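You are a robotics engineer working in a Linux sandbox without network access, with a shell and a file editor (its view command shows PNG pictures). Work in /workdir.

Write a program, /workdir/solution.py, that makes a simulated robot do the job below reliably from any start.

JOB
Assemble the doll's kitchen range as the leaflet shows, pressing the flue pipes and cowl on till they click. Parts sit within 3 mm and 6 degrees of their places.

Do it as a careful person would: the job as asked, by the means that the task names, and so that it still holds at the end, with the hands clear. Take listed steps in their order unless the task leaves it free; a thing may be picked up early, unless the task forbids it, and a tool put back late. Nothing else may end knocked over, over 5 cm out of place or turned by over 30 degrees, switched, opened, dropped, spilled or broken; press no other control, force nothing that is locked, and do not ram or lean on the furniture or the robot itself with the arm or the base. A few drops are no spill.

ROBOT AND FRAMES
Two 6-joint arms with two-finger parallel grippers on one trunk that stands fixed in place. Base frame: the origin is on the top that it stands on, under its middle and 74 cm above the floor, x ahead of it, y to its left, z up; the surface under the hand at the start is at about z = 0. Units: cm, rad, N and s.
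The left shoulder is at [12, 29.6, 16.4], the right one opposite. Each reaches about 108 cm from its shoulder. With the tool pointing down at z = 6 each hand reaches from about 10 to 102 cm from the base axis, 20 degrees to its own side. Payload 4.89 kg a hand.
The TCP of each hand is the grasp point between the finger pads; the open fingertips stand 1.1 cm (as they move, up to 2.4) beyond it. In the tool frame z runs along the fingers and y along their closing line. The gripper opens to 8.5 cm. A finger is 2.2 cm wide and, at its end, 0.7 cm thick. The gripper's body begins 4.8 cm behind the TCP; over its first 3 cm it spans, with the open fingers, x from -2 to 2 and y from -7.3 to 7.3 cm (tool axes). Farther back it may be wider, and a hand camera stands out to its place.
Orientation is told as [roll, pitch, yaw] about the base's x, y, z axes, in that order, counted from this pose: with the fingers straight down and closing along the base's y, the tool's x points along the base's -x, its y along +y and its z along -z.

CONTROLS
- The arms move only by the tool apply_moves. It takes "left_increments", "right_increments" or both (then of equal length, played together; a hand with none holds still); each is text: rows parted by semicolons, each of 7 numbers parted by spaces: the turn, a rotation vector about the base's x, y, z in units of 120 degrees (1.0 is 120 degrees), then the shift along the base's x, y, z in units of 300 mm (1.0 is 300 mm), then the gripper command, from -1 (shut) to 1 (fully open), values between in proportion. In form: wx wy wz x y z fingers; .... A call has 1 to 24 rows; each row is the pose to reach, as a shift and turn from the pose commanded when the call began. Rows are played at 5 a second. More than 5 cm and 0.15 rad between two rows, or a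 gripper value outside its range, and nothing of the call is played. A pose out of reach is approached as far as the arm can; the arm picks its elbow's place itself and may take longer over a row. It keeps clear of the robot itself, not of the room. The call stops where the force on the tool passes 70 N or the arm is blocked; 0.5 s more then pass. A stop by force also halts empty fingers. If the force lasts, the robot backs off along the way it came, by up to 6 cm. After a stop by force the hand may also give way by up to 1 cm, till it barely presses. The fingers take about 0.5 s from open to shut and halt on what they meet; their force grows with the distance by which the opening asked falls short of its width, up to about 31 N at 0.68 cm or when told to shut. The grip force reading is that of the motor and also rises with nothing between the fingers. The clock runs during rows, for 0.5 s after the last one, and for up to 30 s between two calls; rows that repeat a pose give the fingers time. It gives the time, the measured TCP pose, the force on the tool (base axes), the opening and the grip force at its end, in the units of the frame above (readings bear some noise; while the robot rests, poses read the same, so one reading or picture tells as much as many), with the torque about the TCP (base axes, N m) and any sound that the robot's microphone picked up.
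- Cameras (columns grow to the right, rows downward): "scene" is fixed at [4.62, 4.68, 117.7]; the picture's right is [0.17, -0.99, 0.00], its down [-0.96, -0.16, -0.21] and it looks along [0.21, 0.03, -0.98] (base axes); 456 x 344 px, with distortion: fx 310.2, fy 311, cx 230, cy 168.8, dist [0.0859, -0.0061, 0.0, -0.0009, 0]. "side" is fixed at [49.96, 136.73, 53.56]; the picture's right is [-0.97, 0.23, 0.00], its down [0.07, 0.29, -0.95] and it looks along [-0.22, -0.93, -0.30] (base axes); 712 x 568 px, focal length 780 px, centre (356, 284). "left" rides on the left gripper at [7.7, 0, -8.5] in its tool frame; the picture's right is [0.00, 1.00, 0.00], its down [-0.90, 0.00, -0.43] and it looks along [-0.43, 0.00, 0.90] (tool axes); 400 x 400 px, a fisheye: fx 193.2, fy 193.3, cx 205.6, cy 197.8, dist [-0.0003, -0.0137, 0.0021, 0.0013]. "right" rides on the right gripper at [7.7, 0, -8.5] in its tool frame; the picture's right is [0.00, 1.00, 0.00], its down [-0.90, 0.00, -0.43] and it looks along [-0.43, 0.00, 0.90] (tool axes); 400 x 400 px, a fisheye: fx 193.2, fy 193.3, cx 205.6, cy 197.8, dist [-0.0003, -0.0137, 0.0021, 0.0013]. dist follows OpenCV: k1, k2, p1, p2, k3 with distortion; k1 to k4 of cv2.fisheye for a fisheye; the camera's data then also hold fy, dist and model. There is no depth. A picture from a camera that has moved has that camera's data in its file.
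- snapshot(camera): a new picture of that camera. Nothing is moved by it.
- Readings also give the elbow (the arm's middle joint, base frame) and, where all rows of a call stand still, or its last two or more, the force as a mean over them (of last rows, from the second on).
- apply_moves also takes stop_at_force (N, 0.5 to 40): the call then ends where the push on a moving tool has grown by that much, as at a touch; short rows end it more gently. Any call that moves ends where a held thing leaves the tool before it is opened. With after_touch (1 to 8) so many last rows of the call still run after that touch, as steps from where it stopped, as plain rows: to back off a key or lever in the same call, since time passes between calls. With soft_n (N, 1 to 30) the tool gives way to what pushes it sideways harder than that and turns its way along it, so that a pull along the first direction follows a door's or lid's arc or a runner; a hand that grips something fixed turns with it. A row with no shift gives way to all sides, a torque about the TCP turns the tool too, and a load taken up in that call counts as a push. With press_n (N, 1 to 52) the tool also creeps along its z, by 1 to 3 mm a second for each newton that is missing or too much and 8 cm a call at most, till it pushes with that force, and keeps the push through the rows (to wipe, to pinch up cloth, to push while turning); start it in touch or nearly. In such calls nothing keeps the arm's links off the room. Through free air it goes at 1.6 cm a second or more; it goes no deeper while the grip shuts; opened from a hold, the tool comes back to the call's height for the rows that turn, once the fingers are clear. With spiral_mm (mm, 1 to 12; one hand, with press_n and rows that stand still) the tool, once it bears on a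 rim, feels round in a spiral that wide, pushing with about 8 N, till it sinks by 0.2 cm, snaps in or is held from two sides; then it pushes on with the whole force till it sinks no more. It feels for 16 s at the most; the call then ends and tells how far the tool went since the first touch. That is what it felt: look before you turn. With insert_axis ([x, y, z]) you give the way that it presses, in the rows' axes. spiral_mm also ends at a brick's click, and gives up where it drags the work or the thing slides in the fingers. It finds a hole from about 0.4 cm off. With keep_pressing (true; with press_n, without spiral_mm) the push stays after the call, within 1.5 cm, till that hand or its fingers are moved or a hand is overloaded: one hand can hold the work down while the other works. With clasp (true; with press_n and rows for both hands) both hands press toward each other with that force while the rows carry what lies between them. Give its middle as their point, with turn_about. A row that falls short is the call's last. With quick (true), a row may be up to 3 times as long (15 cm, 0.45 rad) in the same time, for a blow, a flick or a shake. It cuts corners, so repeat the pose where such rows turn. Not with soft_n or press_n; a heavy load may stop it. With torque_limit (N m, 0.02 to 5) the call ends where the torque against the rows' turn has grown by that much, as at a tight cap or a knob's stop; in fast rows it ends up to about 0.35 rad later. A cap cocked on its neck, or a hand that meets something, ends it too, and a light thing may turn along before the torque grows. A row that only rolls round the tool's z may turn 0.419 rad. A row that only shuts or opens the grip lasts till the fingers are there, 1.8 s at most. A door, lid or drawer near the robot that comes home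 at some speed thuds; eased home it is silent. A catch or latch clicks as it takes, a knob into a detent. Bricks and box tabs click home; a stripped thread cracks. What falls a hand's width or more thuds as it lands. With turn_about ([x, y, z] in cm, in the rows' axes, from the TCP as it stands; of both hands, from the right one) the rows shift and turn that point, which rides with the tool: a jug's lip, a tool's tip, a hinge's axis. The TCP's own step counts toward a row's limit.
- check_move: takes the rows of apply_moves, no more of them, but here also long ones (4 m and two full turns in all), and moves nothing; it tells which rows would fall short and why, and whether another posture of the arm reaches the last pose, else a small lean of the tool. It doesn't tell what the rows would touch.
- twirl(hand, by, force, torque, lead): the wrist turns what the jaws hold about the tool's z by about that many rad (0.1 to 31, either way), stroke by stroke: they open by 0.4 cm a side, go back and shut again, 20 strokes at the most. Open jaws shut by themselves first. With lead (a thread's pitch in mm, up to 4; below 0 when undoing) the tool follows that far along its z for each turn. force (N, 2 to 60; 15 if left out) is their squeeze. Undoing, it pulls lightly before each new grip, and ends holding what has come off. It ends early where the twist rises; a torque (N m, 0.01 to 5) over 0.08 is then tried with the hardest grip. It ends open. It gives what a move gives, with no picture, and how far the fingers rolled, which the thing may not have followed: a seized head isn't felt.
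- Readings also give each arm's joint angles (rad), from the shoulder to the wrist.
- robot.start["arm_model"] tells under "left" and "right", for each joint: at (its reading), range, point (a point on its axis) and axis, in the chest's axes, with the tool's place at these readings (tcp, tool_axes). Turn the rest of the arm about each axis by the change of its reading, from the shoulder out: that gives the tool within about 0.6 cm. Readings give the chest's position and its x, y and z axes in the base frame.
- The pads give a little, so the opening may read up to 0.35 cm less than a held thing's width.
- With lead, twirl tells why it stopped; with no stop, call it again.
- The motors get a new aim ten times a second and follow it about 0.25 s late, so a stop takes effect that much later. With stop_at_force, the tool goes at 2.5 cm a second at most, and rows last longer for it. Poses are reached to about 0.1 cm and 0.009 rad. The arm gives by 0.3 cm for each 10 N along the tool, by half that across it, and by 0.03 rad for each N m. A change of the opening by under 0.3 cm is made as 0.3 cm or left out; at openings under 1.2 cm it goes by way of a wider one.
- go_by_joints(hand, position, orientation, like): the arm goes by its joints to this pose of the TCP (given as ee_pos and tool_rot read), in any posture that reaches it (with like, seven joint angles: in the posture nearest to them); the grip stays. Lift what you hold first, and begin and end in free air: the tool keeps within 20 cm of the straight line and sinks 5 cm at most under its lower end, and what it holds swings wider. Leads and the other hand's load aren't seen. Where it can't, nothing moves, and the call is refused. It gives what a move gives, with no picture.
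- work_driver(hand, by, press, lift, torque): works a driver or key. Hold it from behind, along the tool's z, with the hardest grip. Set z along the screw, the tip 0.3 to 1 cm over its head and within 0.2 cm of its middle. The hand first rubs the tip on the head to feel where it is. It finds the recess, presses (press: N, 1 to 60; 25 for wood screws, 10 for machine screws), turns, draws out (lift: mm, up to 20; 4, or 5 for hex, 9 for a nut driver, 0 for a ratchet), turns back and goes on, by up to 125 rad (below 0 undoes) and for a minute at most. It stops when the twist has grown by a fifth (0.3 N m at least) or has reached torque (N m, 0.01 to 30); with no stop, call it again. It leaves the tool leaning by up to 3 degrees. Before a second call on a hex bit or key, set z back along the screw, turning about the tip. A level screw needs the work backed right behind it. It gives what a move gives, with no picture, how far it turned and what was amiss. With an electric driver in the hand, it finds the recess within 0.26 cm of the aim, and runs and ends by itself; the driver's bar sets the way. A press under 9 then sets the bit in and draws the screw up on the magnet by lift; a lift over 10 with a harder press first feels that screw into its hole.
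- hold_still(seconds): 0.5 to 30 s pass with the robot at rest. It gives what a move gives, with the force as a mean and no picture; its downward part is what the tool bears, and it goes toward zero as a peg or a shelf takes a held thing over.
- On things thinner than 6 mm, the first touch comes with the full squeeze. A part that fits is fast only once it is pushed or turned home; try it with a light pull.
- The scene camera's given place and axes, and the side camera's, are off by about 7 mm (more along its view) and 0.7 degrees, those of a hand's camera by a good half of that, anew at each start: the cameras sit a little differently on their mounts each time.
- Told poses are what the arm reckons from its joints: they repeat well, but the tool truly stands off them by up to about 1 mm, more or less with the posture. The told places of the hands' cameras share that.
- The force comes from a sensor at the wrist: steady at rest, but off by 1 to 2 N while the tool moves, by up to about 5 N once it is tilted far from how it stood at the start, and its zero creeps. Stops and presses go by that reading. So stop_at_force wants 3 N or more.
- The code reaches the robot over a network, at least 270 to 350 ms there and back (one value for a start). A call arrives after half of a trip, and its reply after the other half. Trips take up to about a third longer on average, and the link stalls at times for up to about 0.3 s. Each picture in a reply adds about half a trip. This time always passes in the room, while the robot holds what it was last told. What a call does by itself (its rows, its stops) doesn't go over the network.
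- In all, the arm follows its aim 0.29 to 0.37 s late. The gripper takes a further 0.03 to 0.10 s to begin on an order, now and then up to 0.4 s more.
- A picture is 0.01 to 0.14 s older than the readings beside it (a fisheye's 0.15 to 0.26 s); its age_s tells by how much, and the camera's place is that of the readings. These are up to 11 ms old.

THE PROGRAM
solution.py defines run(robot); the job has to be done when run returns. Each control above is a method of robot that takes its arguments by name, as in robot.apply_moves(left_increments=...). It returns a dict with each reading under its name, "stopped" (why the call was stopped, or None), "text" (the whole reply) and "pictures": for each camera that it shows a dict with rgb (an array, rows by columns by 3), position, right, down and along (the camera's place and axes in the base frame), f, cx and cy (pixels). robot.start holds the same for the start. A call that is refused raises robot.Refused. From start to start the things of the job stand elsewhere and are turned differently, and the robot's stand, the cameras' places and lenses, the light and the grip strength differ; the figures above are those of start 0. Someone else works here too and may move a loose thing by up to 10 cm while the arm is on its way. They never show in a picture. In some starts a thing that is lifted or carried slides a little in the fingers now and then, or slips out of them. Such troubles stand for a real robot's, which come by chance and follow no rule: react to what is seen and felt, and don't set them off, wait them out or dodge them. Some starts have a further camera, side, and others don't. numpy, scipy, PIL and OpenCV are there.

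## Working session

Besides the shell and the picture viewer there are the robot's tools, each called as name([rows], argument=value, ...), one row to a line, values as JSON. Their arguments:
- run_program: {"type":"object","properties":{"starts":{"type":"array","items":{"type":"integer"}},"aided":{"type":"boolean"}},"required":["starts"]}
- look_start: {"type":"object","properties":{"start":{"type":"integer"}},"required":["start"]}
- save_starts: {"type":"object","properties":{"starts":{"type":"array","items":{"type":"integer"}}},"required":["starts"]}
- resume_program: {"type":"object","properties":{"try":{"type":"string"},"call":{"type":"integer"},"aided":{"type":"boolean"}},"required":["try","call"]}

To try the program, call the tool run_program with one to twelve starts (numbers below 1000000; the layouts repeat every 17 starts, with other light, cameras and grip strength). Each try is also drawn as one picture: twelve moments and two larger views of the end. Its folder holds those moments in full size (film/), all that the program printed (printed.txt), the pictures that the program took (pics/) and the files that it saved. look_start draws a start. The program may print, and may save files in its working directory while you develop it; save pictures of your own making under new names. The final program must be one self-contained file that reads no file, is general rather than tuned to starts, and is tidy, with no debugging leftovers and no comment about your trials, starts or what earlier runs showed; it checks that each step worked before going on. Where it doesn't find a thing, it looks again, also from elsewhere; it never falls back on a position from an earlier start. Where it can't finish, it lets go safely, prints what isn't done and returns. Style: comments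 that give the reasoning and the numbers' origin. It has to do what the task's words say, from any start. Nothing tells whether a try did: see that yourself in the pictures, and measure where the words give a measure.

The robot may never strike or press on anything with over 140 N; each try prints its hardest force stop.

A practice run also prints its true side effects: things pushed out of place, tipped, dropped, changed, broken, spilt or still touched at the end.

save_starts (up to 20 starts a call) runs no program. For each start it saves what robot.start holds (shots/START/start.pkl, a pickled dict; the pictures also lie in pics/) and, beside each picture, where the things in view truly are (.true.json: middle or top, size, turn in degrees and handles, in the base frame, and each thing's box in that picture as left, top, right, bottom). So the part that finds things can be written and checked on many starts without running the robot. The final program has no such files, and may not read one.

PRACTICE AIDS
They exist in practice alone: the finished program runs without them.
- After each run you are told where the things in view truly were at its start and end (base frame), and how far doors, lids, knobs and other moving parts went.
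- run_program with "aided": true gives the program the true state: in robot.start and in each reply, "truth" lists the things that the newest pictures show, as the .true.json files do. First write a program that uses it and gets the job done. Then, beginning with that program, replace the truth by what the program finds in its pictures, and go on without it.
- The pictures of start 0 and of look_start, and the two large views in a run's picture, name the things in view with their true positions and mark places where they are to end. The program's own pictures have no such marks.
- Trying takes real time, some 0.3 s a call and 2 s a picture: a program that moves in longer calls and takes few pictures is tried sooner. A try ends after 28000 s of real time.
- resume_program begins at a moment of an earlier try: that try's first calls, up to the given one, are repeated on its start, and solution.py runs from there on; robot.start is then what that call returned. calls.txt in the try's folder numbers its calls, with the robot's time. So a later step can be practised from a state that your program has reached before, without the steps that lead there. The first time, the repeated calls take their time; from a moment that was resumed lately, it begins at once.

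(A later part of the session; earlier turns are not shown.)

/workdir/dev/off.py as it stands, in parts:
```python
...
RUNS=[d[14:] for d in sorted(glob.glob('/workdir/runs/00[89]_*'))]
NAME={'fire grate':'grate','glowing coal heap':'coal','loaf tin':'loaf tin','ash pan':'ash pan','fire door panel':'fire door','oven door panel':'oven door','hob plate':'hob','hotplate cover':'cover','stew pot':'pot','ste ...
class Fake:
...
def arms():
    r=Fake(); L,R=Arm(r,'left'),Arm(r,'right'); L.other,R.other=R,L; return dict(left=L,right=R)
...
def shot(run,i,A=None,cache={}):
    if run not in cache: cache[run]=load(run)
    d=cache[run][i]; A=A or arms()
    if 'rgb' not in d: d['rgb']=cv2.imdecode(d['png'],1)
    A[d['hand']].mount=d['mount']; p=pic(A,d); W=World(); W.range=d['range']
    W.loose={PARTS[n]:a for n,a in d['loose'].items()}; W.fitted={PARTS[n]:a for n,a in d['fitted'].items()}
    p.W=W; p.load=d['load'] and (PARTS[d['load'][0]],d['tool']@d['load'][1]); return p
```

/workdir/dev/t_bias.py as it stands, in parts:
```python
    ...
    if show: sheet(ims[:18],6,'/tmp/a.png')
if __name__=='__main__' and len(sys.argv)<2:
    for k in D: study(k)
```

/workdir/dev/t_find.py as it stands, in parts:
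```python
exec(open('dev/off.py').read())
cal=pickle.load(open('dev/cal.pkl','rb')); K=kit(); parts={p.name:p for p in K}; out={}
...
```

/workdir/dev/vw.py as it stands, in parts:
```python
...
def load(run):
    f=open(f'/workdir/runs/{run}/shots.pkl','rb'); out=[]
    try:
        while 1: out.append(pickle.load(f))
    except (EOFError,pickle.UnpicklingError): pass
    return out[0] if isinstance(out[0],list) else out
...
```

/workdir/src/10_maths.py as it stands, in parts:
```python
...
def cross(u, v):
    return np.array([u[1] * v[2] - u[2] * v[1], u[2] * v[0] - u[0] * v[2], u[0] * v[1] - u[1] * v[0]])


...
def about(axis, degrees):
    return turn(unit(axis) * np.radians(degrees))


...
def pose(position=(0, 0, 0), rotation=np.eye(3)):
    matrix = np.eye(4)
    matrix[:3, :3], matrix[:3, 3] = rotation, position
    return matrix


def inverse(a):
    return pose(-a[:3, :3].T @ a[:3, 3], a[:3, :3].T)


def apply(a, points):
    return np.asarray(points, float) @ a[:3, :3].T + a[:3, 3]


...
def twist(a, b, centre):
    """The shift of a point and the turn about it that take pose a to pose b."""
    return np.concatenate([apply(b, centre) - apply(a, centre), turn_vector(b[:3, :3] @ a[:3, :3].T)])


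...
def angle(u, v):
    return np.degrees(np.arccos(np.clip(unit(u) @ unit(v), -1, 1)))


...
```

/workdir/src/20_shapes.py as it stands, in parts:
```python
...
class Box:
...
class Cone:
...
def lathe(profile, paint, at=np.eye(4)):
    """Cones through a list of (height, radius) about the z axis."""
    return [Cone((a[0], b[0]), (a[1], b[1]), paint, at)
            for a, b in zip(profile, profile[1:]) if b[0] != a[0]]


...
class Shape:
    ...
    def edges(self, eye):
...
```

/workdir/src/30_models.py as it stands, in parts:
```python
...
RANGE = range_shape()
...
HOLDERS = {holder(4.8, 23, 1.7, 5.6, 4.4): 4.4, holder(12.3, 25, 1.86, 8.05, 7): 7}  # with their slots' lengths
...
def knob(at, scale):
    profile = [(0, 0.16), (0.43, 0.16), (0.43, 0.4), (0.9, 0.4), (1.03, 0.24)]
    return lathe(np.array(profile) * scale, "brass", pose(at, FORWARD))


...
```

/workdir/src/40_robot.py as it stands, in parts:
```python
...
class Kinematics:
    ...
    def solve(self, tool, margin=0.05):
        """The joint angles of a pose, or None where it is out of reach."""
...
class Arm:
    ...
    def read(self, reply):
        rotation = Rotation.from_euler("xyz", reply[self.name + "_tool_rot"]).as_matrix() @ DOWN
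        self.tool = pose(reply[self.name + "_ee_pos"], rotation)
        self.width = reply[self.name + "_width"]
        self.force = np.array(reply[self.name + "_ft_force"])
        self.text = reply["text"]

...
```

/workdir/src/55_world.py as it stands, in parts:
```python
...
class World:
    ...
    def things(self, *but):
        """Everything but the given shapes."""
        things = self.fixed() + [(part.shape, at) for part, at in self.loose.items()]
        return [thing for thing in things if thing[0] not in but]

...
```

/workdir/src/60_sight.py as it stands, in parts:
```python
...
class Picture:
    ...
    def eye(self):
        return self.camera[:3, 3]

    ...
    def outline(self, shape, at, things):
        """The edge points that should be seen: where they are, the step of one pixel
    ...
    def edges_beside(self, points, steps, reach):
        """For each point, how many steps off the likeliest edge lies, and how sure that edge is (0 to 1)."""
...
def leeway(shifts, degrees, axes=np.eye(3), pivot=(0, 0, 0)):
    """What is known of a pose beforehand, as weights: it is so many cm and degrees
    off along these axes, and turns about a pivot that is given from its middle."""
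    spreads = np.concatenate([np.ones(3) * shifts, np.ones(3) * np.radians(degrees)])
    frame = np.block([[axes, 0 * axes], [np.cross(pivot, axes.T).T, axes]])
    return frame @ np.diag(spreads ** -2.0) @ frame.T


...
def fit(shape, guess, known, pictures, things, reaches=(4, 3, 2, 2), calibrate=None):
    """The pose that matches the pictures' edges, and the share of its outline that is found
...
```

View /tmp/a.png

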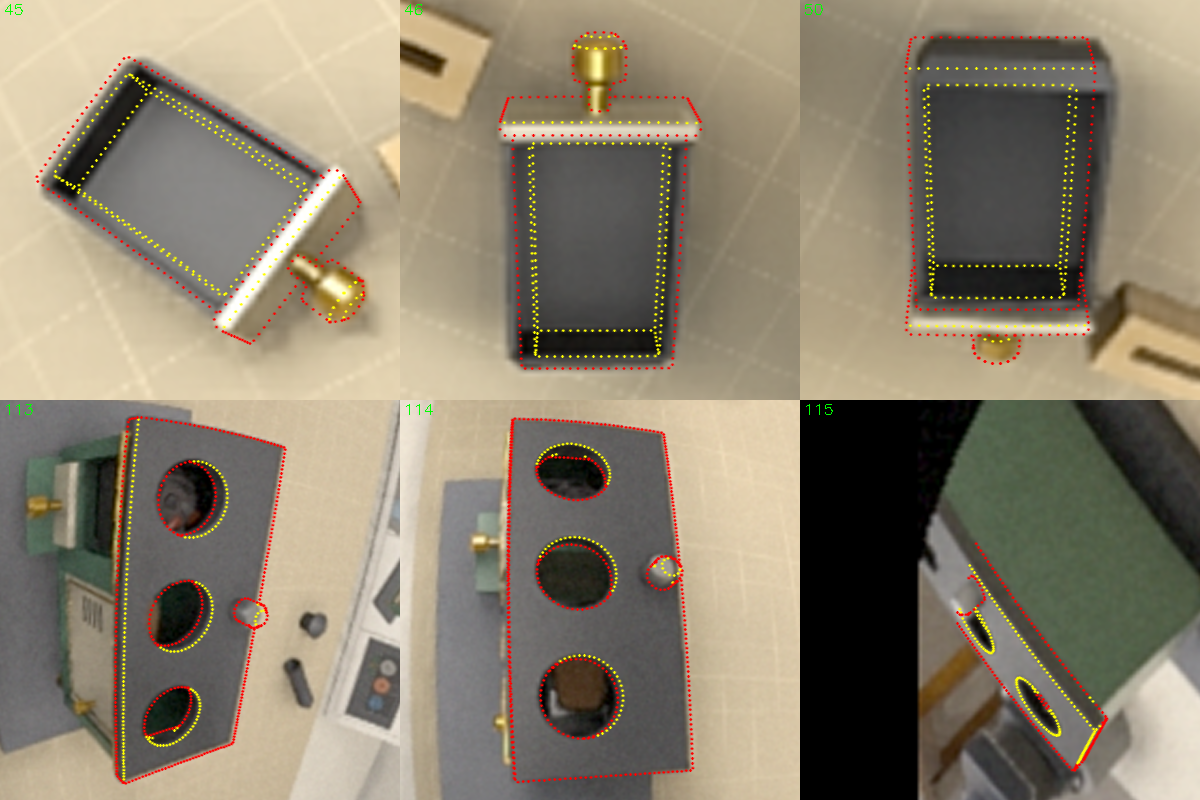

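```bash
cd /workdir; cat src/60_sight.py; cat src/65_find.py
```

```text
# --------------------------------------------------------------------------
# Measuring: a shape's edges are drawn into the pictures, and its pose is
# moved until they lie on the edges that are seen there.
# --------------------------------------------------------------------------

def first_hits(things, eye, rays):
    """Depth and paint of the nearest thing along each unit ray."""
    depths, paints = np.full(len(rays), np.inf), np.full(len(rays), "", dtype="U8")
    for shape, at in things:
        ahead = apply(at, shape.centre) - eye
        near = np.flatnonzero(ahead @ ahead - np.maximum(rays @ ahead, 0) ** 2 < shape.radius ** 2)
        if len(near):
            depth, member = shape.cast(apply(inverse(at), eye), rays[near] @ at[:3, :3])
            nearer = depth < depths[near]
            depths[near[nearer]], paints[near[nearer]] = depth[nearer], shape.paints[member[nearer]]
    return depths, paints


class Picture:
    """A new picture of a hand's camera, with the robot as it stood."""

    def __init__(self, arm):
        data = arm.robot.snapshot(camera=arm.name)["pictures"][arm.name]
        self.arm, self.tool = arm, arm.tool
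        self.hand = hand_shape(round(arm.width, 1))
        self.robot = np.vstack([arm.balls(arm.tool, WIDE)[:32], arm.other.balls(arm.other.tool, WIDE), POLE[3:]])
        self.focal, self.centre = np.array([data["f"], data["fy"]]), np.array([data["cx"], data["cy"]])
        self.lens = [*np.array(data["dist"])[::-1], 1.0]
        self.image = cv2.GaussianBlur(data["rgb"].astype(np.float32), (0, 0), 0.6)
        self.grain = 1 + 3 * np.median(np.linalg.norm(np.diff(self.image[60:220, 80:320], axis=0), axis=2))
        self.paints = None  # worked out when parts are sought in it

    @property
    def camera(self):
        return self.tool @ self.arm.mount

    @property
    def eye(self):
        return self.camera[:3, 3]

    def pixels(self, points):
        local = apply(inverse(self.camera), points)
        radius = np.maximum(np.hypot(local[..., 0], local[..., 1]), 1e-9)
        off_axis = np.arctan2(radius, local[..., 2])
        scale = off_axis * np.polyval(self.lens, off_axis ** 2) / radius
        return local[..., :2] * scale[..., None] * self.focal + self.centre

    def rays(self, pixels):
        flat = (pixels - self.centre) / self.focal
        off_axis = radius = np.maximum(np.linalg.norm(flat, axis=1), 1e-9)
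        for _ in range(3):
            off_axis = radius / np.polyval(self.lens, off_axis ** 2)
        return np.column_stack([flat * (np.sin(off_axis) / radius)[:, None], np.cos(off_axis)]) @ self.camera[:3, :3].T

    def in_field(self, pixels):
        """Within the lens's circle, and above the rows that the hand's body fills."""
        return (np.linalg.norm(pixels - self.centre, axis=-1) < 200) & np.all((pixels > 4) & (pixels < [395, 330]), axis=-1)

    def behind_arms(self, rays, depths):
        ahead = self.robot[:, :3] - self.eye
        along = rays @ ahead.T
        return np.any((along > 0) & (along < depths[:, None])
                      & ((ahead ** 2).sum(axis=1) - along ** 2 < self.robot[:, 3] ** 2), axis=1)

    def shows(self, point, things):
        rays, depths = unit([point - self.eye]), np.array([np.linalg.norm(point - self.eye)])
        return (self.in_field(self.pixels(point)) and not self.behind_arms(rays, depths)[0]
                and first_hits([*things, (self.hand, self.tool)], self.eye, rays)[0][0] > depths[0] - 1)

    def outline(self, shape, at, things):
        """The edge points that should be seen: where they are, the step of one pixel
        across each edge, and how plain it is: 0 a crease, 1 a change of paint, 2 the silhouette."""
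        points, tangents = shape.edges(apply(inverse(at), self.eye))
        kept = np.abs(shape.distance(points)) < 0.02
        points, tangents = apply(at, points[kept]), tangents[kept] @ at[:3, :3].T
        depths = np.linalg.norm(points - self.eye, axis=1)
        rays = (points - self.eye) / depths[:, None]
        across = np.cross(rays, tangents)
        kept = (self.in_field(self.pixels(points)) & (np.linalg.norm(across, axis=1) > 0.25)
                & (first_hits([(shape, at)], self.eye, rays)[0] > depths - 0.03) & ~self.behind_arms(rays, depths))
        points, depths = points[kept], depths[kept]
        steps = unit(across[kept]) * (depths / self.focal[0])[:, None]
        # Within 2.5 pixels of something in front, that thing's edge would be taken for this one.
        kept, sides = np.ones(len(points), bool), []
        for sign in (-1, 1):
            kept &= first_hits(things, self.eye, unit(points + 2.5 * sign * steps - self.eye))[0] > depths - 0.25
            kept &= first_hits([(self.hand, self.tool)], self.eye, unit(points + 3 * sign * steps - self.eye))[0] > 50
            eye, rays = apply(inverse(at), self.eye), unit(points + 0.6 * sign * steps - self.eye) @ at[:3, :3]
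            depth, member = shape.cast(eye, rays)
            paint, depth = np.where(np.isfinite(depth), shape.paints[member], ""), np.minimum(depth, 100)
            sides.append((paint, depth, shape.normals(eye + rays * depth[:, None], member)))
        (paint_a, depth_a, normal_a), (paint_b, depth_b, normal_b) = sides
        plain = (paint_a != paint_b) * (1 + ((paint_a == "") | (paint_b == "")))
        creased = (paint_a != "") & (((normal_a * normal_b).sum(axis=1) < 0.8) | (np.abs(depth_a - depth_b) > 0.5))
        kept &= (plain > 0) | creased
        return points[kept], steps[kept], plain[kept]

    def edges_beside(self, points, steps, reach):
        """For each point, how many steps off the likeliest edge lies, and how sure that edge is (0 to 1)."""
        pixels = self.pixels(points)
        across = self.pixels(points + steps) - pixels
        offsets = np.arange(-reach - 1, reach + 1.01, 0.5)
        line = pixels[:, None] + offsets[:, None] * across[:, None]
        profile = sum(cv2.remap(self.image, (line + aside * across[:, None, ::-1] * [1, -1]).astype(np.float32),
                                None, cv2.INTER_CUBIC) for aside in (-1.2, 0, 1.2)) / 3
        slope = np.linalg.norm(profile[:, 2:] - profile[:, :-2], axis=2)
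        before, here, after = slope[:, :-2], slope[:, 1:-1], slope[:, 2:]
        merit = (here >= np.maximum(before, after)) * here ** 0.7 * np.exp(-0.5 * (offsets[2:-2] / (0.6 * reach)) ** 2)
        best = np.arange(len(points)), merit.argmax(axis=1)
        before, here, after = before[best], here[best], after[best]
        peak = 0.25 * np.clip((before - after) / np.minimum(before - 2 * here + after, -1e-6), -1, 1)
        return offsets[2:-2][best[1]] + peak, (merit[best] > 0) * here ** 2 / (here ** 2 + self.grain ** 2)


def leeway(shifts, degrees, axes=np.eye(3), pivot=(0, 0, 0)):
    """What is known of a pose beforehand, as weights: it is so many cm and degrees
    off along these axes, and turns about a pivot that is given from its middle."""
    spreads = np.concatenate([np.ones(3) * shifts, np.ones(3) * np.radians(degrees)])
    frame = np.block([[axes, 0 * axes], [np.cross(pivot, axes.T).T, axes]])
    return frame @ np.diag(spreads ** -2.0) @ frame.T


# Told poses are off by up to 1 mm with the posture, so no one picture counts for more than this.
POSTURE = np.linalg.inv(leeway(0.03, 0.15))


def fit(shape, guess, known, pictures, things, reaches=(4, 3, 2, 2), calibrate=None):
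    """The pose that matches the pictures' edges, and the share of its outline that is found
    there. With an arm to calibrate, the place of that arm's camera is fitted along with it."""
    at, found, prior = guess, [], np.zeros((12, 12))
    prior[:6, :6], prior[6:, 6:] = known, leeway(0.4, 0.6) if calibrate else leeway(1e-4, 1e-4)
    for reach in reaches:
        centre, found, views = apply(at, shape.centre), [], []
        for picture in pictures:
            points, steps, plain = picture.outline(shape, at, things)
            if np.count_nonzero(plain) < 5:
                continue
            misses, sure = picture.edges_beside(points, steps, reach)
            found.append((sure * np.exp(-0.5 * misses ** 2))[plain > 0])
            normals, axes = steps / (steps ** 2).sum(axis=1)[:, None], picture.tool[:3, :3]
            lever = np.cross(axes.T, centre - picture.eye).T
            # Faint edges count once the plain ones are close.
            views.append((np.hstack([normals, np.cross(points - centre, normals)]), misses,
                          sure * (plain >= min(2, reach - 3)),
                          np.hstack([np.eye(6), -np.block([[axes, lever], [0 * axes, axes]])])))
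        back = np.concatenate([twist(at, guess, shape.centre),
                               twist(calibrate.mount, MOUNT, np.zeros(3)) if calibrate else np.zeros(6)])
        change = np.zeros(12)
        for width in (2 * reach, reach, 0.6 * reach - 0.5, 0.6 * reach - 0.5):
            weights, pull = prior.copy(), prior @ back
            for slopes, misses, sure, chain in views:
                # Edges are good to 0.3 pixels, and about three neighbours share their error.
                trust = sure / (3 * 0.3 ** 2) / (1 + ((misses - slopes @ chain @ change) / width) ** 2) ** 2
                own = slopes.T @ (slopes * trust[:, None])
                softened = chain.T @ np.linalg.inv(np.eye(6) + own @ POSTURE)
                weights += softened @ own @ chain
                pull += softened @ slopes.T @ (trust * misses)
            change = np.linalg.solve(weights, pull)
        at = twisted(at, change[:6], shape.centre)
        if calibrate:
            calibrate.mount = twisted(calibrate.mount, change[6:], np.zeros(3))
    return at, float(np.concatenate(found).mean()) if found else 0.0


# --------------------------------------------------------------------------
# Finding: each pixel is likened to the kit's paints, and drawings of a part,
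# in every way that it can lie, are matched to the patches of its paint.
# --------------------------------------------------------------------------

# Mean and spread of each paint's tone, beside that of the table in the same
# light: the logarithms of brightness, of red over blue and of green over both.
TONES = {"table": ((0, 0, 0), (0.07, 0.02, 0.01)), "board": ((-0.23, 0.2, 0.04), (0.08, 0.02, 0.01)),
         "black": ((-1, -0.08, -0.02), (0.27, 0.07, 0.02)), "coal": ((-1.25, 0.15, -0.07), (0.27, 0.18, 0.04)),
         "silver": ((-0.2, -0.07, -0.01), (0.4, 0.06, 0.02)), "loaf": ((-0.46, 0.85, 0.08), (0.12, 0.1, 0.03)),
         "cream": ((0.02, 0.09, 0.03), (0.15, 0.04, 0.015)), "brass": ((-0.75, 1, 0.28), (0.35, 0.33, 0.1)),
         "copper": ((-0.7, 0.85, -0.05), (0.55, 0.35, 0.05)), "blue": ((-0.66, -0.64, 0), (0.25, 0.17, 0.03)),
         "lining": ((-1, 1.1, -0.08), (0.7, 0.45, 0.07)),
         "green": ((-1.3, -0.12, 0.3), (0.5, 0.1, 0.1)), "slate": ((-0.7, -0.03, -0.02), (0.25, 0.1, 0.03))}
PAINTS = list(TONES)[2:]
ANY, SEEN = len(PAINTS), len(PAINTS) + 1  # two more layers of a picture's paints
SEARCHED = ((-6, 54), (-58, 58))  # the table between the robot's bases, the leaflet and its edges


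def tone_of(colours):
    return np.log(colours + 8) @ np.float32([[1 / 3, 1, -0.5], [1 / 3, 0, 1], [1 / 3, -1, -0.5]])


def local_median(tone, counted, window):
    """The other pixels are set to the lowest and the highest value in turn, which doesn't sway it."""
    scale, level = np.float32([80, 200, 400]), np.median(tone[counted], axis=0)
    others = (np.cumsum(~counted).reshape(400, 400, 1) % 2) * 255
    coded = np.clip(np.where(counted[..., None], (tone - level) * scale + 128.5, others), 0, 255)
    return (cv2.medianBlur(np.uint8(coded), window) - np.float32(128)) / scale + level


def tones(picture, world):
    """The picture's tones with the light taken out, and masks of where bare table and board would be seen."""
    pixels = np.stack(np.meshgrid(*[np.arange(0.5, 400, 2)] * 2), axis=-1).reshape(-1, 2)
    rays = picture.rays(pixels)
    depths, paints = first_hits([*world.fixed(), (picture.hand, picture.tool)], picture.eye, rays)
    seen = (picture.in_field(pixels) & ~picture.behind_arms(rays, depths) & np.isin(paints, ("table", "board")))
    masks = [cv2.resize(mask.reshape(200, 200).astype(np.uint8), (400, 400), interpolation=cv2.INTER_NEAREST)
             for mask in (seen, (paints == "table") & (world.range is not None))]
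    seen, on_table = cv2.erode(masks[0], np.ones((5, 5))) > 0, masks[1] > 0
    tone = tone_of(picture.image)
    light = tone - np.where(on_table[..., None], 0, np.float32(TONES["board"][0]))
    rough = local_median(light, seen, 201)
    if world.range is not None:
        # Then over 10 cm, with dark pixels counted a quarter: the hob would fill most of that.
        counted = seen & ((light - rough)[..., 0] > -0.4) | seen & (np.arange(400) % 4 == 0)
        rough = local_median(light, counted, int(5 * picture.focal[0] / (picture.eye[2] + 2)) * 2 + 1)
    near = [cv2.dilate(mask.astype(np.uint8), np.ones((5, 5))) > 0 for mask in (on_table, ~on_table)]
    return tone - rough, seen, near


def paint_layers(picture, world):
    """For each pixel how like each paint it is, how unlike the ground, and whether it is seen."""
    if picture.paints is None:
        tone, seen, near = tones(picture, world)

        def density(mean, spread):
            return (1 + (((tone - np.float32(mean)) / np.float32(spread)) ** 2).sum(axis=-1) / 6) ** -4.5 / np.prod(spread)

        ground = 0
        for mask, (mean, spread) in zip(near, TONES.values()):
            shadow = density(np.add(mean, (-0.3, 0, 0)), np.multiply(spread, (2, 1.5, 1.5)))
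            ground = ground + mask * (3 * density(mean, spread) + 0.5 * shadow)
        each = np.dstack([density(*TONES[paint]) for paint in PAINTS])
        best = each.max(axis=-1, keepdims=True)
        painted = best / (best + ground[..., None])
        layers = np.dstack([painted * np.sqrt(each / best), painted, np.ones((400, 400))])
        picture.paints = np.uint8(255 * layers * seen[..., None])
    return picture.paints


def layers_at(picture, world, points):
    column, row = np.moveaxis(np.clip(picture.pixels(points).round().astype(int), 0, 399), -1, 0)
    return paint_layers(picture, world)[row, column].astype(np.float32) / 255


class Patch:
    """The paints about a point of a picture, on a grid that suits a shape's size."""

    def __init__(self, picture, world, shape, middle, slide):
        self.shape, self.eye, self.slide = shape, picture.eye, slide
        cells = np.stack(np.meshgrid(*[np.arange(-18 - slide, 19 + slide)] * 2), axis=-1)
        self.grid = middle + (shape.radius + 0.4) / 17 * cells @ swing(Z, middle - self.eye)[:, :2].T
        self.layers = layers_at(picture, world, self.grid)
        self.rays = unit(self.grid[slide:slide + 37, slide:slide + 37].reshape(-1, 3) - self.eye)

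    def match(self, at):
        """Slides a drawing of the shape over the patch. Gives the best share of pixels that agree,
        among those in the drawing and the painted ones just outside it, and where that is."""
        paints = first_hits([(self.shape, at)], self.eye, self.rays)[1].reshape(37, 37)

        def overlap(layer, mask):
            return cv2.matchTemplate(np.ascontiguousarray(self.layers[..., layer]), np.float32(mask), cv2.TM_CCORR)

        inside = paints != ""
        filled = ndimage.binary_fill_holes(inside)
        ring = ndimage.binary_dilation(filled, iterations=3) & ~filled
        agree = sum(overlap(PAINTS.index(paint), paints == paint) for paint in np.unique(paints[inside]))
        share = agree / (0.7 * overlap(SEEN, inside) + 0.3 * inside.sum() + overlap(ANY, ring) + 1)
        row, column = np.unravel_index(share.argmax(), share.shape)
        return share.max(), self.grid[row + 18, column + 18]


def sighted(world, shape, rotation, eye, point):
    """The pose of a shape that lies on the line of sight through a point."""
    for _ in range(2):
        at = world.laid(shape, rotation, point)
        point = eye + (point - eye) * (apply(at, shape.centre)[2] - eye[2]) / (point[2] - eye[2])
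    return world.laid(shape, rotation, point)


def showing(pictures, point, things):
    """The pictures that show a point, the nearest first."""
    pictures = [p for p in pictures if np.linalg.norm(p.eye - point) < 42 and p.shows(point, things)]
    return sorted(pictures, key=lambda p: np.linalg.norm(p.eye - point))


def paint_map(pictures, world):
    """The paints as from above, at 0.4 cm a cell; near pictures count most."""
    grid = np.stack(np.meshgrid(*(np.arange(*span, 0.4) for span in SEARCHED), [1.6], indexing="ij"), axis=-1)[:, :, 0]
    total = sum(layers_at(p, world, grid) * (30 / np.linalg.norm(grid - p.eye, axis=-1, keepdims=True)) ** 10
                for p in pictures)
    return grid, total / (total[..., SEEN:] + 0.02)


def spots(shape, grid, layers):
    """Where there are patches of a shape's main paint that have about its size."""
    paint = layers[..., PAINTS.index(shape.paints[0])]
    heat = ndimage.gaussian_filter(paint, shape.radius) - 0.7 * ndimage.gaussian_filter(paint, 2.5 * shape.radius)
    peaks = (heat == ndimage.maximum_filter(heat, 7)) & (heat > 0.2 * heat.max()) & (heat > 0.02)
    return grid[peaks][np.argsort(-heat[peaks])[:12]]


def settle(part, guess, pictures, world, reaches=(4, 3, 2, 2)):
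    """Fits a loose part. Where that comes near to a way in which it can lie, it does lie so."""
    things, part = world.things(part.shape), part.plain
    shape = part.shape
    at, found = fit(shape, guess, leeway((0.5, 0.5, 0.15), (6, 6, 15)), pictures, things, reaches)
    lying = []
    for rest in rests(part):
        down = min(((at @ spin)[:3, :3] @ -rest[2] for spin in part.turns), key=lambda d: d[2])
        if down[2] < -0.5:
            lying += world.leanings(shape, swing(down, -Z) @ at[:3, :3], apply(at, shape.centre))
    guess = min(lying, key=lambda p: gap(p, at)[1], default=None)
    if guess is None or gap(guess, at)[1] > 35:
        return at, found
    slack = 0.5 if len(world.tilts(shape, apply(at, shape.centre), 30)) == 1 else 2
    snapped = fit(shape, guess, leeway((0.3, 0.3, 0.04), (slack, slack, 8)), pictures, things, (3, 2))
    return snapped if snapped[1] > found - 0.1 else (at, found)


def spun(part, at, pictures):
    """Turns a round part about its axis to where its wires stand out most from what lies beside them."""
    if not part.wires:
        return at
    marks = np.vstack([apply(rod.at, spread(rod.half[2], 0.1)[:, None] * Z) for rod in part.wires])
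    spins = [pose(rotation=about(Z, a)) for a in range(0, 360, 2)]
    points, score = np.array([apply(at @ spin, marks) for spin in spins]), np.zeros(len(spins))
    for picture in pictures:
        away = (points - picture.eye).reshape(-1, 3)
        front = first_hits([(part.plain.shape, at), (picture.hand, picture.tool)], picture.eye, unit(away))[0]
        seen = (front > np.linalg.norm(away, axis=1)).reshape(len(spins), -1)
        tone = tone_of(cv2.remap(picture.image, np.float32(picture.pixels(points)), None, cv2.INTER_LINEAR))
        odd = (tone - ndimage.median_filter(tone, (25, 1, 1), mode="wrap")) / (0.1, 0.1, 0.02)
        score += (np.minimum(np.linalg.norm(odd, axis=2), 4) * seen).sum(axis=1) / np.linalg.norm(away[0]) ** 2
    return at @ spins[ndimage.gaussian_filter1d(score, 1, mode="wrap").argmax()]


def merit(part, at, found, pictures, world):
    """How well a pose explains the pictures' paints and edges, from 0 to 1. Some
    parts look much the same upside down, and few do lie so: that counts for less."""
    shape = part.plain.shape
    paint = np.mean([Patch(p, world, shape, apply(at, shape.centre), 1).match(at)[0] for p in pictures])
    usual = at[2, 2] > 0.6 or "door" in part.name or "pipe" in part.name
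    skin = apply(at, shape.skin)
    lies = abs((skin[:, 2] - world.ground(skin)).min()) < 0.3
    return paint * (0.3 + 0.7 * found) * (1 if usual else 0.85) * (1 if lies else 0.75)


def recognise(part, point, pictures, world):
    """The merit and pose of a part, if it is the thing that lies at about this point."""
    plain, shape, pictures = part.plain, part.plain.shape, showing(pictures, point, world.fixed())[:3]
    if not pictures:
        return 0.0, None
    patch, tries = Patch(pictures[0], world, shape, point, 12), []
    for rest, tilt in itertools.product(rests(plain), world.tilts(shape, point, 14)):
        matches = [(*patch.match(sighted(world, shape, tilt @ rotation, patch.eye, point)), tilt @ rotation)
                   for rotation in headings(plain, rest)]
        shares = np.array([match[0] for match in matches])
        peaks = np.flatnonzero(shares == ndimage.maximum_filter1d(shares, 3, mode="wrap"))
        tries += [(*matches[i], rest is rests(plain)[0]) for i in peaks[np.argsort(-shares[peaks])[:4]]]
    tries.sort(key=lambda t: -t[0])
    results = [(0.0, None)]
    for share, where, rotation, _ in [t for t in tries if t[3]][:2] + [t for t in tries if not t[3]][:4]:
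        if share > max(0.2, 0.7 * tries[0][0]):
            at, found = settle(part, sighted(world, shape, rotation, patch.eye, where), pictures, world)
            results.append((merit(part, at, found, pictures, world), at))
    return max(results, key=lambda r: r[0])


def find_range(pictures, world):
    """The range's rough pose: it is the only green thing on the table, and it faces the robot."""
    grid, layers = paint_map(pictures, world)
    heat = ndimage.gaussian_filter(layers[..., PAINTS.index("green")], 10)
    point = grid.reshape(-1, 3)[heat.argmax()]
    picture = min(pictures, key=lambda p: np.linalg.norm(p.eye - point))
    height = BOARD_TOP + RANGE.centre[2]

    def at_height(p):
        return picture.eye + (p - picture.eye) * (height - picture.eye[2]) / (p[2] - picture.eye[2])

    def standing(p, yaw):
        return pose(at_height(p) - about(Z, yaw) @ RANGE.centre, about(Z, yaw))

    patch = Patch(picture, world, RANGE, at_height(point), 12)
    share, where, yaw = max(((*patch.match(standing(point, yaw)), yaw) for yaw in range(-40, 41, 5)), key=lambda t: t[0])
    for p in pictures:
        p.paints = None  # they were worked out without the board
    return standing(where, yaw) if share > 0.4 else None


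def in_holder(part, guess, pictures, world, least_yellow):
    """The merit and pose of a door, if it stands at about this pose or the other way round. Its faces
    then look like the board, so its edges tell, and the yellow of its knob which way it faces."""
    shape, middle = part.shape, apply(guess, part.shape.solids[0].at[:3, 3])
    views = showing(pictures, middle + Z, world.fixed())[:4]

    def yellowness(at):
        spot, total = apply(at, part.pinches[0].point), 0
        for p in views:
            if shape.paints[shape.cast(apply(inverse(at), p.eye), unit([spot - p.eye]) @ at[:3, :3])[1][0]] == "brass":
                ring = np.array([swing(Z, spot - p.eye) @ about(Z, a) @ X for a in range(0, 360, 45)])
                pixels = np.float32(p.pixels(spot + np.array([0.2 * ring, 0.9 * ring])))
                inner, outer = tone_of(cv2.remap(p.image, pixels, None, cv2.INTER_LINEAR)) @ (0, 1, 3)
                total += np.percentile(inner, 75) - np.median(outer) - 0.25
        return total

    guess = max(guess, turned(guess, about(Z, 180), middle), key=yellowness)
    at, found = fit(shape, guess, leeway((0.1, 0.2, 0.03), (0.5, 1.5, 0.7)), views, world.things(shape), (3, 3, 2, 2))
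    return (found, at) if views and yellowness(at) > least_yellow else (0.0, None)


def identify(parts, pictures, world):
    """Enters the parts that the pictures show. Parts of one paint can pass
    for each other, so the places are shared out for the best sum of merits."""
    grid, layers = paint_map(pictures, world)
    places, claims = [], {}
    for row, part in enumerate(parts):
        results = [recognise(part, point, pictures, world) for point in spots(part.shape, grid, layers)]
        results += [in_holder(part, next(world.slot_poses(part, holder)), pictures, world, 0.2)
                    for holder, slot in HOLDERS.items() if "door" in part.name and 0 < slot - 2 * part.shape.high[1] < 0.5]
        for score, at in results:
            if score > 0.2:
                middle = apply(at, part.shape.centre)
                column = next((i for i, p in enumerate(places) if np.linalg.norm(p - middle) < 1.6), len(places))
                places[column:column + 1] = [middle]
                claims[row, column] = max(claims.get((row, column), (0, None)), (score, at), key=lambda r: r[0])
    merits = np.array([[claims.get((row, column), [0])[0] for column in range(len(places))] for row in range(len(parts))])
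    for row, column in sorted(zip(*linear_sum_assignment(-merits ** 2)), key=lambda pair: -merits[pair]):
        others = [(part.shape, at) for part, at in world.loose.items()]
        if merits[row, column] and distances(others, places[column][None], 2)[0] > 0.9:
            world.loose[parts[row]] = claims[row, column][1]
```

```bash
cd /workdir; cat > dev/dims.py <<'E'
# dims.py part: fit model dimensions over many pictures of run 12
exec(open('dev/off.py').read())
from scipy.spatial import cKDTree
def pan(w=1.7,wi=1.4,L=5.1,Li=4.8,h=1.3,fl=.3,pt=.23,pw=1.72,ph=1.78,kz=.87,kl=1.32,kr=1.17,f=.3):
    return Shape([Box((f,Li),(-wi,wi),(0,fl),"black"),Box((-pt,0),(-pw,pw),(0,ph),"cream"),*(Box(xs,(-wi,wi),(0,h),"black") for xs in ((0,f),(Li,L))),
      *(Box((0,L),(wi*s,w*s),(0,h),"black") for s in (-1,1)),*knob((-pt,0,kz),(kl,kr))])
def hob(a=2.9,b=6.6,top=1.07,px=2.1,pr=.48,ph=.72,pt=.96,ptr=.31,hx=-.71,hy=4.1,hr=1.3,r0=-1.88,r1=2.4,ri=5.5,ro=5.78,rz=.002):
    return Shape([Box((-a,a),(-b,b),(.47,top),"black"),*lathe([(0,pr),(ph,pr),(pt,ptr)],"silver",pose([px,0,top])),*(Box((r0,r1),(ri*s,ro*s),(rz,.47),"black") for s in (-1,1))],
      [Cone((.467,top+.003),(hr,hr),"black",pose([hx,hy*s,0])) for s in (-1,0,1)])
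def fire(w=4.26,h=3.78,ky=-1.2,kz=1.89,t=.15,kl=1.,kr=1.): return Shape([Box((-t,t),(-w/2,w/2),(0,h),"cream"),*knob((-t,ky,kz),(kl,kr))])
def oven(w=6.85,h=5.58,ky=-2.35,kz=2.79,t=.15,kl=1.,kr=1.): return fire(w,h,ky,kz,t,kl,kr)
def longp(L=5.2,r0=.82,c0=.72,r=.75,c1=.3,r1=.81,pr=.48,ph=.72,pt=.96,ptr=.31,hr=.52,paint='black'):
    return Shape(lathe([(0,r0),(c0,r0),(c0,r),(L-c1,r),(L-c1,r1),(L,r1)],paint)+lathe([(0,pr),(ph,pr),(pt,ptr)],"silver",pose([0,0,L])),[Cone((-.003,1),(hr,hr),paint)])
def brass(L=2.76,r0=.82,c0=.72,r=.75,c1=.3,r1=.81,pr=.48,ph=.72,pt=.96,ptr=.31,hr=.52): return longp(L,r0,c0,r,c1,r1,pr,ph,pt,ptr,hr,'brass')
def cowl(r=.81,a=1.2,R=1.15,b=1.38,c=2.08,t=.18): return Shape(lathe([(0,r),(a,r),(a,R),(b,R),(c,t)],"black"),[Cone((-.003,1),(.52,.52),"black")])
def tin(a=1.15,b=2.07,h=1.37,H=1.92,l1=1.,l2=1.5,l3=.64,l4=1.87): return Shape([Box((-l1,l1),(-l2,l2),(h,H),"loaf"),Box((-l3,l3),(-l4,l4),(h,H),"loaf"),Box((-a,a),(-b,b),(0,h),"silver")])
def coal(r=1.62,a=.92,b=1.36,rb=1.3,c=1.7,rc=.72): return Shape(lathe([(0,r),(a,r),(b,rb),(c,rc)],"coal"))
def pot(r=1.1,a=.4,r1=1.4,b=.6,R=1.55,H=2.6,ri=1.35,fl=.7): return Shape(lathe([(0,r),(a,r),(a,r1),(b,R),(H,R)],"copper"),[Cone((fl,H+.003),(ri,ri),"lining")])
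def hold(x,y,width,length,slot,g,h): return Shape([Box(xs,ys,(0,h),"wood",pose([x,y,0],about(Z,a))) for a in (0,180) for xs,ys in (((g,width/2),(-length/2,length/2)),((-g,g),(slot/2,length/2)))])
def small(x=4.8,y=23.,width=1.7,length=5.6,slot=4.4,g=.21,h=1.2): return hold(x,y,width,length,slot,g,h)
def big(x=12.3,y=25.,width=1.86,length=8.05,slot=7.,g=.21,h=1.2): return hold(x,y,width,length,slot,g,h)
F={'ash pan':pan,'hob':hob,'fire door':fire,'oven door':oven,'long pipe':longp,'brass pipe':brass,'cowl':cowl,'loaf tin':tin,'coal':coal,'pot':pot,'small':small,'big':big}
import inspect as I
def gather(name,runs,per=8):
    out=[]
    for run in runs:
        got=[]; D=load(run)
        for i,d in enumerate(D):
            if d['range'] is None or 'scan' in d['tag'] or 'calibrate' in d['tag']: continue
            cam=d['tool']@d['mount']
            if name in ('small','big'): at=d['range']; c=apply(at,F[name]().centre)
            else:
                part=PARTS[name]
                at=d['tool']@d['load'][1] if d['load'] and d['load'][0]==name else d['loose'].get(name) if name in d['loose'] else d['range']@d['fitted'][name] if name in d['fitted'] else None
                if at is None: continue
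                c=apply(at,part.shape.centre)
            loc=apply(inverse(cam),c)
            if np.linalg.norm(loc)<21 and angle(loc,Z)<35: got.append((np.linalg.norm(loc),i,at))
        rs=np.random.default_rng(0); rs.shuffle(got)
        A=arms()
        for _,i,at in got[:per]:
            A=arms(); D[i]['rgb']=cv2.imdecode(D[i]['png'],1); p=shot(run,i,A,{run:D}); out.append([p,at])
    return out
def dims(name,runs):
    f=F[name]; names=[k for k,v in I.signature(f).parameters.items() if isinstance(v.default,float)]
    x0=np.array([I.signature(f).parameters[k].default for k in names]); x=x0.copy(); V=gather(name,runs)
    own=[PARTS[name].shape] if name in PARTS else [list(HOLDERS)[name=='big']]
    known=leeway((.15,.15,.08),(2,2,3)) if name in PARTS else leeway(.06,.15)
    for it in range(4):
        S=f(*x); Sp=[f(*(x+1e-4*e)) for e in np.eye(len(x))]; H=np.eye(len(x))/.15**2; g=H@(x0-x); n=0; fs=[]
        for v in V:
            p,g0=v; things=p.W.things(*own)+([(p.load[0].shape,p.load[1])] if p.load and p.load[0].name!=name else [])
            at,found=fit(S,g0,known,[p],things)
            if found<.5: continue
            n+=1; fs.append(found); P,st,plain=p.outline(S,at,things); m,sure=p.edges_beside(P,st,2); eye=apply(inverse(at),p.eye)
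            E=S.edges(eye)[0]; idx=cKDTree(E).query(apply(inverse(at),P))[1]; nor=st/(st**2).sum(1)[:,None]
            Jd=np.array([(((s.edges(eye)[0]-E)[idx]/1e-4@at[:3,:3].T)*nor).sum(1) if len(s.edges(eye)[0])==len(E) else 0*m for s in Sp]).T
            Jp=np.hstack([nor,np.cross(P-apply(at,S.centre),nor)]); w=sure/(3*.3**2)/(1+(m/1.2)**2)**2
            Hpp=Jp.T@(Jp*w[:,None])+known; Hdp=Jd.T@(Jp*w[:,None]); K_=Hdp@np.linalg.inv(Hpp)
            H+=Jd.T@(Jd*w[:,None])-K_@Hdp.T; g+=Jd.T@(w*m)-K_@(Jp.T@(w*m)+known@twist(at,g0,S.centre))
        x=x+1.3*np.linalg.solve(H,g)
    sd=np.sqrt(np.diag(np.linalg.inv(H)))
    print(name,n,len(V),'found %.2f'%np.mean(fs),' '.join('%s=%.2f(%+.2f%s)'%(k,a,a-b,'?' if s>.03 else '') for k,a,b,s in zip(names,x,x0,sd)),flush=True)
if __name__=='__main__':
    runs=[d[14:] for d in sorted(glob.glob('/workdir/runs/012_*'))]
    for n in sys.argv[1:]: dims(n,runs)
E
(./py dev/dims.py hob "ash pan" "fire door" small "long pipe" "loaf tin" > /tmp/d1.txt 2>&1 &) ; ./py dev/dims.py big "oven door" "brass pipe" cowl coal pot; sleep 20; cat /tmp/d1.txt
```

```text
big 78 88 found 0.75 x=12.27(-0.03) y=25.03(+0.03) width=1.56(-0.30) length=8.22(+0.17) slot=7.06(+0.06) g=0.18(-0.03) h=1.18(-0.02)
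oven door 83 88 found 0.84 w=6.87(+0.02) h=5.54(-0.04) ky=-2.32(+0.03) kz=2.83(+0.04) t=0.18(+0.03) kl=0.96(-0.04) kr=0.81(-0.19)
brass pipe 52 73 found 0.83 L=2.81(+0.05) r0=0.81(-0.01) c0=0.50(-0.22) r=0.76(+0.01) c1=0.14(-0.16) r1=0.83(+0.02) pr=0.50(+0.02) ph=0.64(-0.08) pt=0.90(-0.06) ptr=0.36(+0.05) hr=0.57(+0.05)
cowl 61 74 found 0.92 r=0.84(+0.03) a=1.32(+0.12) R=1.16(+0.01) b=1.34(-0.04) c=2.23(+0.15) t=0.18(+0.00)
coal 55 88 found 0.74 r=1.65(+0.03) a=0.86(-0.06) b=0.92(-0.44) rb=1.61(+0.31) c=1.45(-0.25) rc=0.98(+0.26?)
pot 71 72 found 0.72 r=1.08(-0.02) a=0.41(+0.01) r1=1.45(+0.05) b=0.44(-0.16) R=1.48(-0.07) H=2.63(+0.03) ri=1.42(+0.07) fl=0.47(-0.23)
hob 74 80 found 0.81 a=2.92(+0.02) b=6.64(+0.04) top=0.99(-0.08) px=1.94(-0.16) pr=0.40(-0.08) ph=0.89(+0.17) pt=0.91(-0.05) ptr=0.39(+0.08) hx=-0.70(+0.01) hy=4.13(+0.03) hr=1.29(-0.01) r0=-1.79(+0.09?) r1=2.40(-0.00?) ri=5.54(+0.04) ro=5.78(-0.00?) rz=0.03(+0.02)
ash pan 72 86 found 0.78 w=1.70(-0.00) wi=1.51(+0.11) L=5.07(-0.03) Li=4.79(-0.01) h=1.22(-0.08) fl=0.22(-0.08) pt=0.29(+0.06) pw=1.71(-0.01) ph=1.69(-0.09) kz=0.81(-0.06) kl=1.34(+0.02) kr=1.07(-0.10) f=0.18(-0.12)
fire door 82 88 found 0.81 w=4.28(+0.02) h=3.78(-0.00) ky=-1.07(+0.13) kz=1.92(+0.03) t=0.17(+0.02) kl=0.92(-0.08) kr=0.91(-0.09)
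small 76 83 found 0.80 x=4.77(-0.03) y=23.01(+0.01) width=1.58(-0.12) length=5.62(+0.02) slot=4.46(+0.06) g=0.18(-0.03) h=1.19(-0.01)
long pipe 64 77 found 0.79 L=5.21(+0.01) r0=0.80(-0.02) c0=0.54(-0.18) r=0.75(-0.00) c1=0.26(-0.04) r1=0.82(+0.01) pr=0.49(+0.01) ph=0.67(-0.05) pt=0.90(-0.06) ptr=0.38(+0.07) hr=0.74(+0.22)
loaf tin 76 90 found 0.74 a=1.17(+0.02) b=2.06(-0.01) h=1.35(-0.02) H=1.84(-0.08) l1=1.01(+0.01) l2=1.59(+0.09) l3=0.75(+0.11) l4=1.87(-0.00)
```

```bash
cd /workdir; ./py - <<'E'
exec(open('dev/off.py').read())
D=load('012_start52'); T=D[-1]['truth']
for k,t in T.items(): print(k,t.get('size'),t['centre'])
# precise seat statistics from the truth, over all runs
import collections
S=collections.defaultdict(list)
for r in sorted(glob.glob('runs/012_*')):
    D=load(r[5:]); d=D[-1]; T=d['truth']
    b=[t for k,t in T.items() if 'range' in k or 'body' in k]
    print(r[-2:],np.round(D[17]['range'][:3,3],2),np.round(d['range'][:3,3],2),[t['centre'] for t in b],end=' | ')
E
```

```text
fire grate [4.2, 4.2, 1.3] [25.5, 5.7, 6.2]
glowing coal heap [3.2, 3.2, 1.7] [25.3, 5.8, 6.7]
loaf tin [4.1, 2.3, 2.1] [25.3, -0.3, 4.8]
ash pan [3.4, 6.8, 1.8] [24.2, 5.6, 4.6]
fire door panel [4.3, 1.3, 3.8] [30.5, 24.7, 3.0]
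oven door panel [6.9, 1.3, 5.6] [22.4, -0.5, 6.5]
hob plate [13.2, 5.8, 2.0] [25.2, 1.9, 9.8]
hotplate cover [3.1, 3.1, 2.2] [8.9, 8.8, 1.1]
stew pot [3.1, 3.1, 2.6] [23.9, -24.5, 2.2]
stew pot lid [3.1, 3.1, 2.0] [16.2, -30.8, 1.2]
tiny kettle [4.0, 3.2, 4.2] [24.5, -2.5, 11.6]
long flue pipe [1.7, 1.7, 6.1] [27.1, 1.9, 13.0]
brass flue pipe [1.7, 1.7, 3.7] [27.1, 1.9, 17.0]
flue cowl [2.3, 2.3, 2.1] [27.1, 1.9, 19.0]
range leaflet [42.0, 19.3, 26.5] [61.5, 6.0, 13.3]
beige project board [78.0, 32.0, 2.1] [33.5, 2.0, 1.1]
range body [18.0, 10.5, 8.4] [24.3, 2.0, 5.1]
wooden tray [22.5, 22.5, 3.0] [34.0, 86.5, 1.5]
51 [25.16  7.04  0.88] [25.33  7.15  0.9 ] [[61.4, 2.4, 13.3], [24.4, 7.1, 5.1]] | 52 [25.2   2.06  0.88] [25.19  1.92  0.87] [[61.5, 6.0, 13.3], [24.3, 2.0, 5.1]] | 54 [25.18  7.02  0.9 ] [25.29  7.11  0.87] [[61.0, 8.4, 13.3], [24.3, 7.1, 5.1]] | 55 [25.17  7.04  0.88] [25.21  7.01  0.93] [[60.7, 6.9, 13.3], [24.2, 7.0, 5.1]] | 58 [25.19 -2.96  0.87] [25.17 -3.06  0.87] [[60.2, -3.0, 13.3], [24.3, -3.0, 5.1]] | 59 [ 25.21 -12.97   0.9 ] [ 25.24 -13.07   0.84] [[60.4, -16.8, 13.3], [24.3, -13.0, 5.1]] | 60 [25.1  -2.89  0.9 ] [25.26 -2.83  0.85] [[60.4, -4.3, 13.3], [24.4, -2.9, 5.1]] | 61 [25.18  7.06  0.88] [25.25  7.05  0.91] [[60.9, 4.9, 13.3], [24.3, 7.0, 5.1]] | 62 [25.18  7.02  0.89] [25.37  7.22  0.88] [[24.4, 7.3, 5.1], [61.1, -3.2, 13.3]] | 64 [25.18  2.05  0.88] [25.25  1.9   0.91] [[60.6, 0.9, 13.3], [24.3, 1.9, 5.1]] | 66 [25.16 -2.9   0.87] [25.32 -3.    0.87] [[59.9, 2.4, 13.3], [24.4, -3.0, 5.1]] | 67 [25.15  7.06  0.89] [24.55  7.23  0.86] [[61.2, 4.4, 13.3], [24.4, 7.0, 5.1]] | 
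```

```bash
cd /workdir; cat >> dev/dims.py <<'E'
E
./py - <<'E'
src=open('/workdir/dev/dims.py').read().replace("if __name__=='__main__':","if 0:")
exec(src)
def rng(p0=-6.2,p1=4.3,pw=9.,ph=1.17,a=2.8,b=6.2,z0=2.4,fl=2.8,top=8.4,t=.3,d0=1.1,d1=1.5,lw=.4,g0=-2.62,g1=-2.2,g2=-2.02,ax=-4.2,ay0=1.75,ay1=5.7,s0=4.35,led=4.6,lew=.4,rx=.24,ry=-2.4,ra=1.25,rb=2.17,rt=.4,rh=.3,bx=2.8):
    tall=(fl,top)
    solids=[Box((p0,p1),(-pw,pw),(0,ph),"slate"),Box((-a,bx),(-b,b),(z0,fl),"green"),Box((ax,-a),(ay0,ay1),(z0,fl),"green"),Box((-a,g2),(d1,b-t),(s0,led),"green"),Box((bx-t,bx),(-b,b),tall,"green")]
    solids+=[Box((-a,bx),ys,tall,"green") for ys in ((-b,t-b),(d0,d1),(b-t,b))]
    for ys in ((t-b,t-b+lw),(d0-lw,d0),(d1,d1+lw),(b-t-lw,b-t)): solids+=[Box(xs,ys,tall,"green") for xs in ((-a,g0),(g1,g2))]
    solids+=[Box((g2,bx-t),ys,(fl,led),"black") for ys in ((d1,d1+lew),(b-t-lew,b-t))]
    rim=pose([rx,ry,fl])
    for s in (-1,1): solids+=[Box((ra*s,(ra+rt)*s),(-rb-rt,rb+rt),(0,rh),"black",rim),Box((-ra,ra),(rb*s,(rb+rt)*s),(0,rh),"black",rim)]
    return Shape(solids,step=.25)
F['range']=rng; HOLDERS_=HOLDERS
def gather(name,runs,per=7):
    out=[]
    for run in runs:
        D=load(run); got=[i for i,d in enumerate(D) if d['range'] is not None and ('check' in d['tag'] or 'insert' in d['tag'] or 'calibrate' in d['tag']) and 'oven door' not in d['fitted']]
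        np.random.default_rng(0).shuffle(got); cal={d['hand']:d['mount'] for d in D}
        for i in got[:per]:
            D[i]['mount']=cal[D[i]['hand']]; D[i]['rgb']=cv2.imdecode(D[i]['png'],1); p=shot(run,i,arms(),{run:D}); 
            if 'calibrate' in D[i]['tag']: p.W.range=D[18]['range']
            out.append([p,p.W.range])
    return out
import re
code=src[src.index('def dims'):src.index('if 0:')].replace("own=[PARTS[name].shape] if name in PARTS else [list(HOLDERS)[name=='big']]","own=[RANGE]").replace('range(4)','range(3)')
exec(code)
dims('range',[d[14:] for d in sorted(glob.glob('/workdir/runs/012_*'))])
E
```

```text
range 82 84 found 0.76 p0=-6.21(-0.01) p1=4.35(+0.05) pw=9.08(+0.08) ph=1.03(-0.14) a=2.78(-0.02) b=6.23(+0.03) z0=2.36(-0.04) fl=2.78(-0.02) top=8.36(-0.04) t=0.30(-0.00) d0=1.10(+0.00) d1=1.51(+0.01) lw=0.40(-0.00) g0=-2.70(-0.08) g1=-2.21(-0.01) g2=-2.01(+0.01) ax=-4.17(+0.03) ay0=1.65(-0.10) ay1=5.80(+0.10) s0=4.33(-0.02) led=4.50(-0.10) lew=0.38(-0.02) rx=0.22(-0.02) ry=-2.41(-0.01) ra=1.27(+0.02) rb=2.18(+0.01) rt=0.45(+0.05) rh=0.05(-0.25) bx=2.82(+0.02)
```

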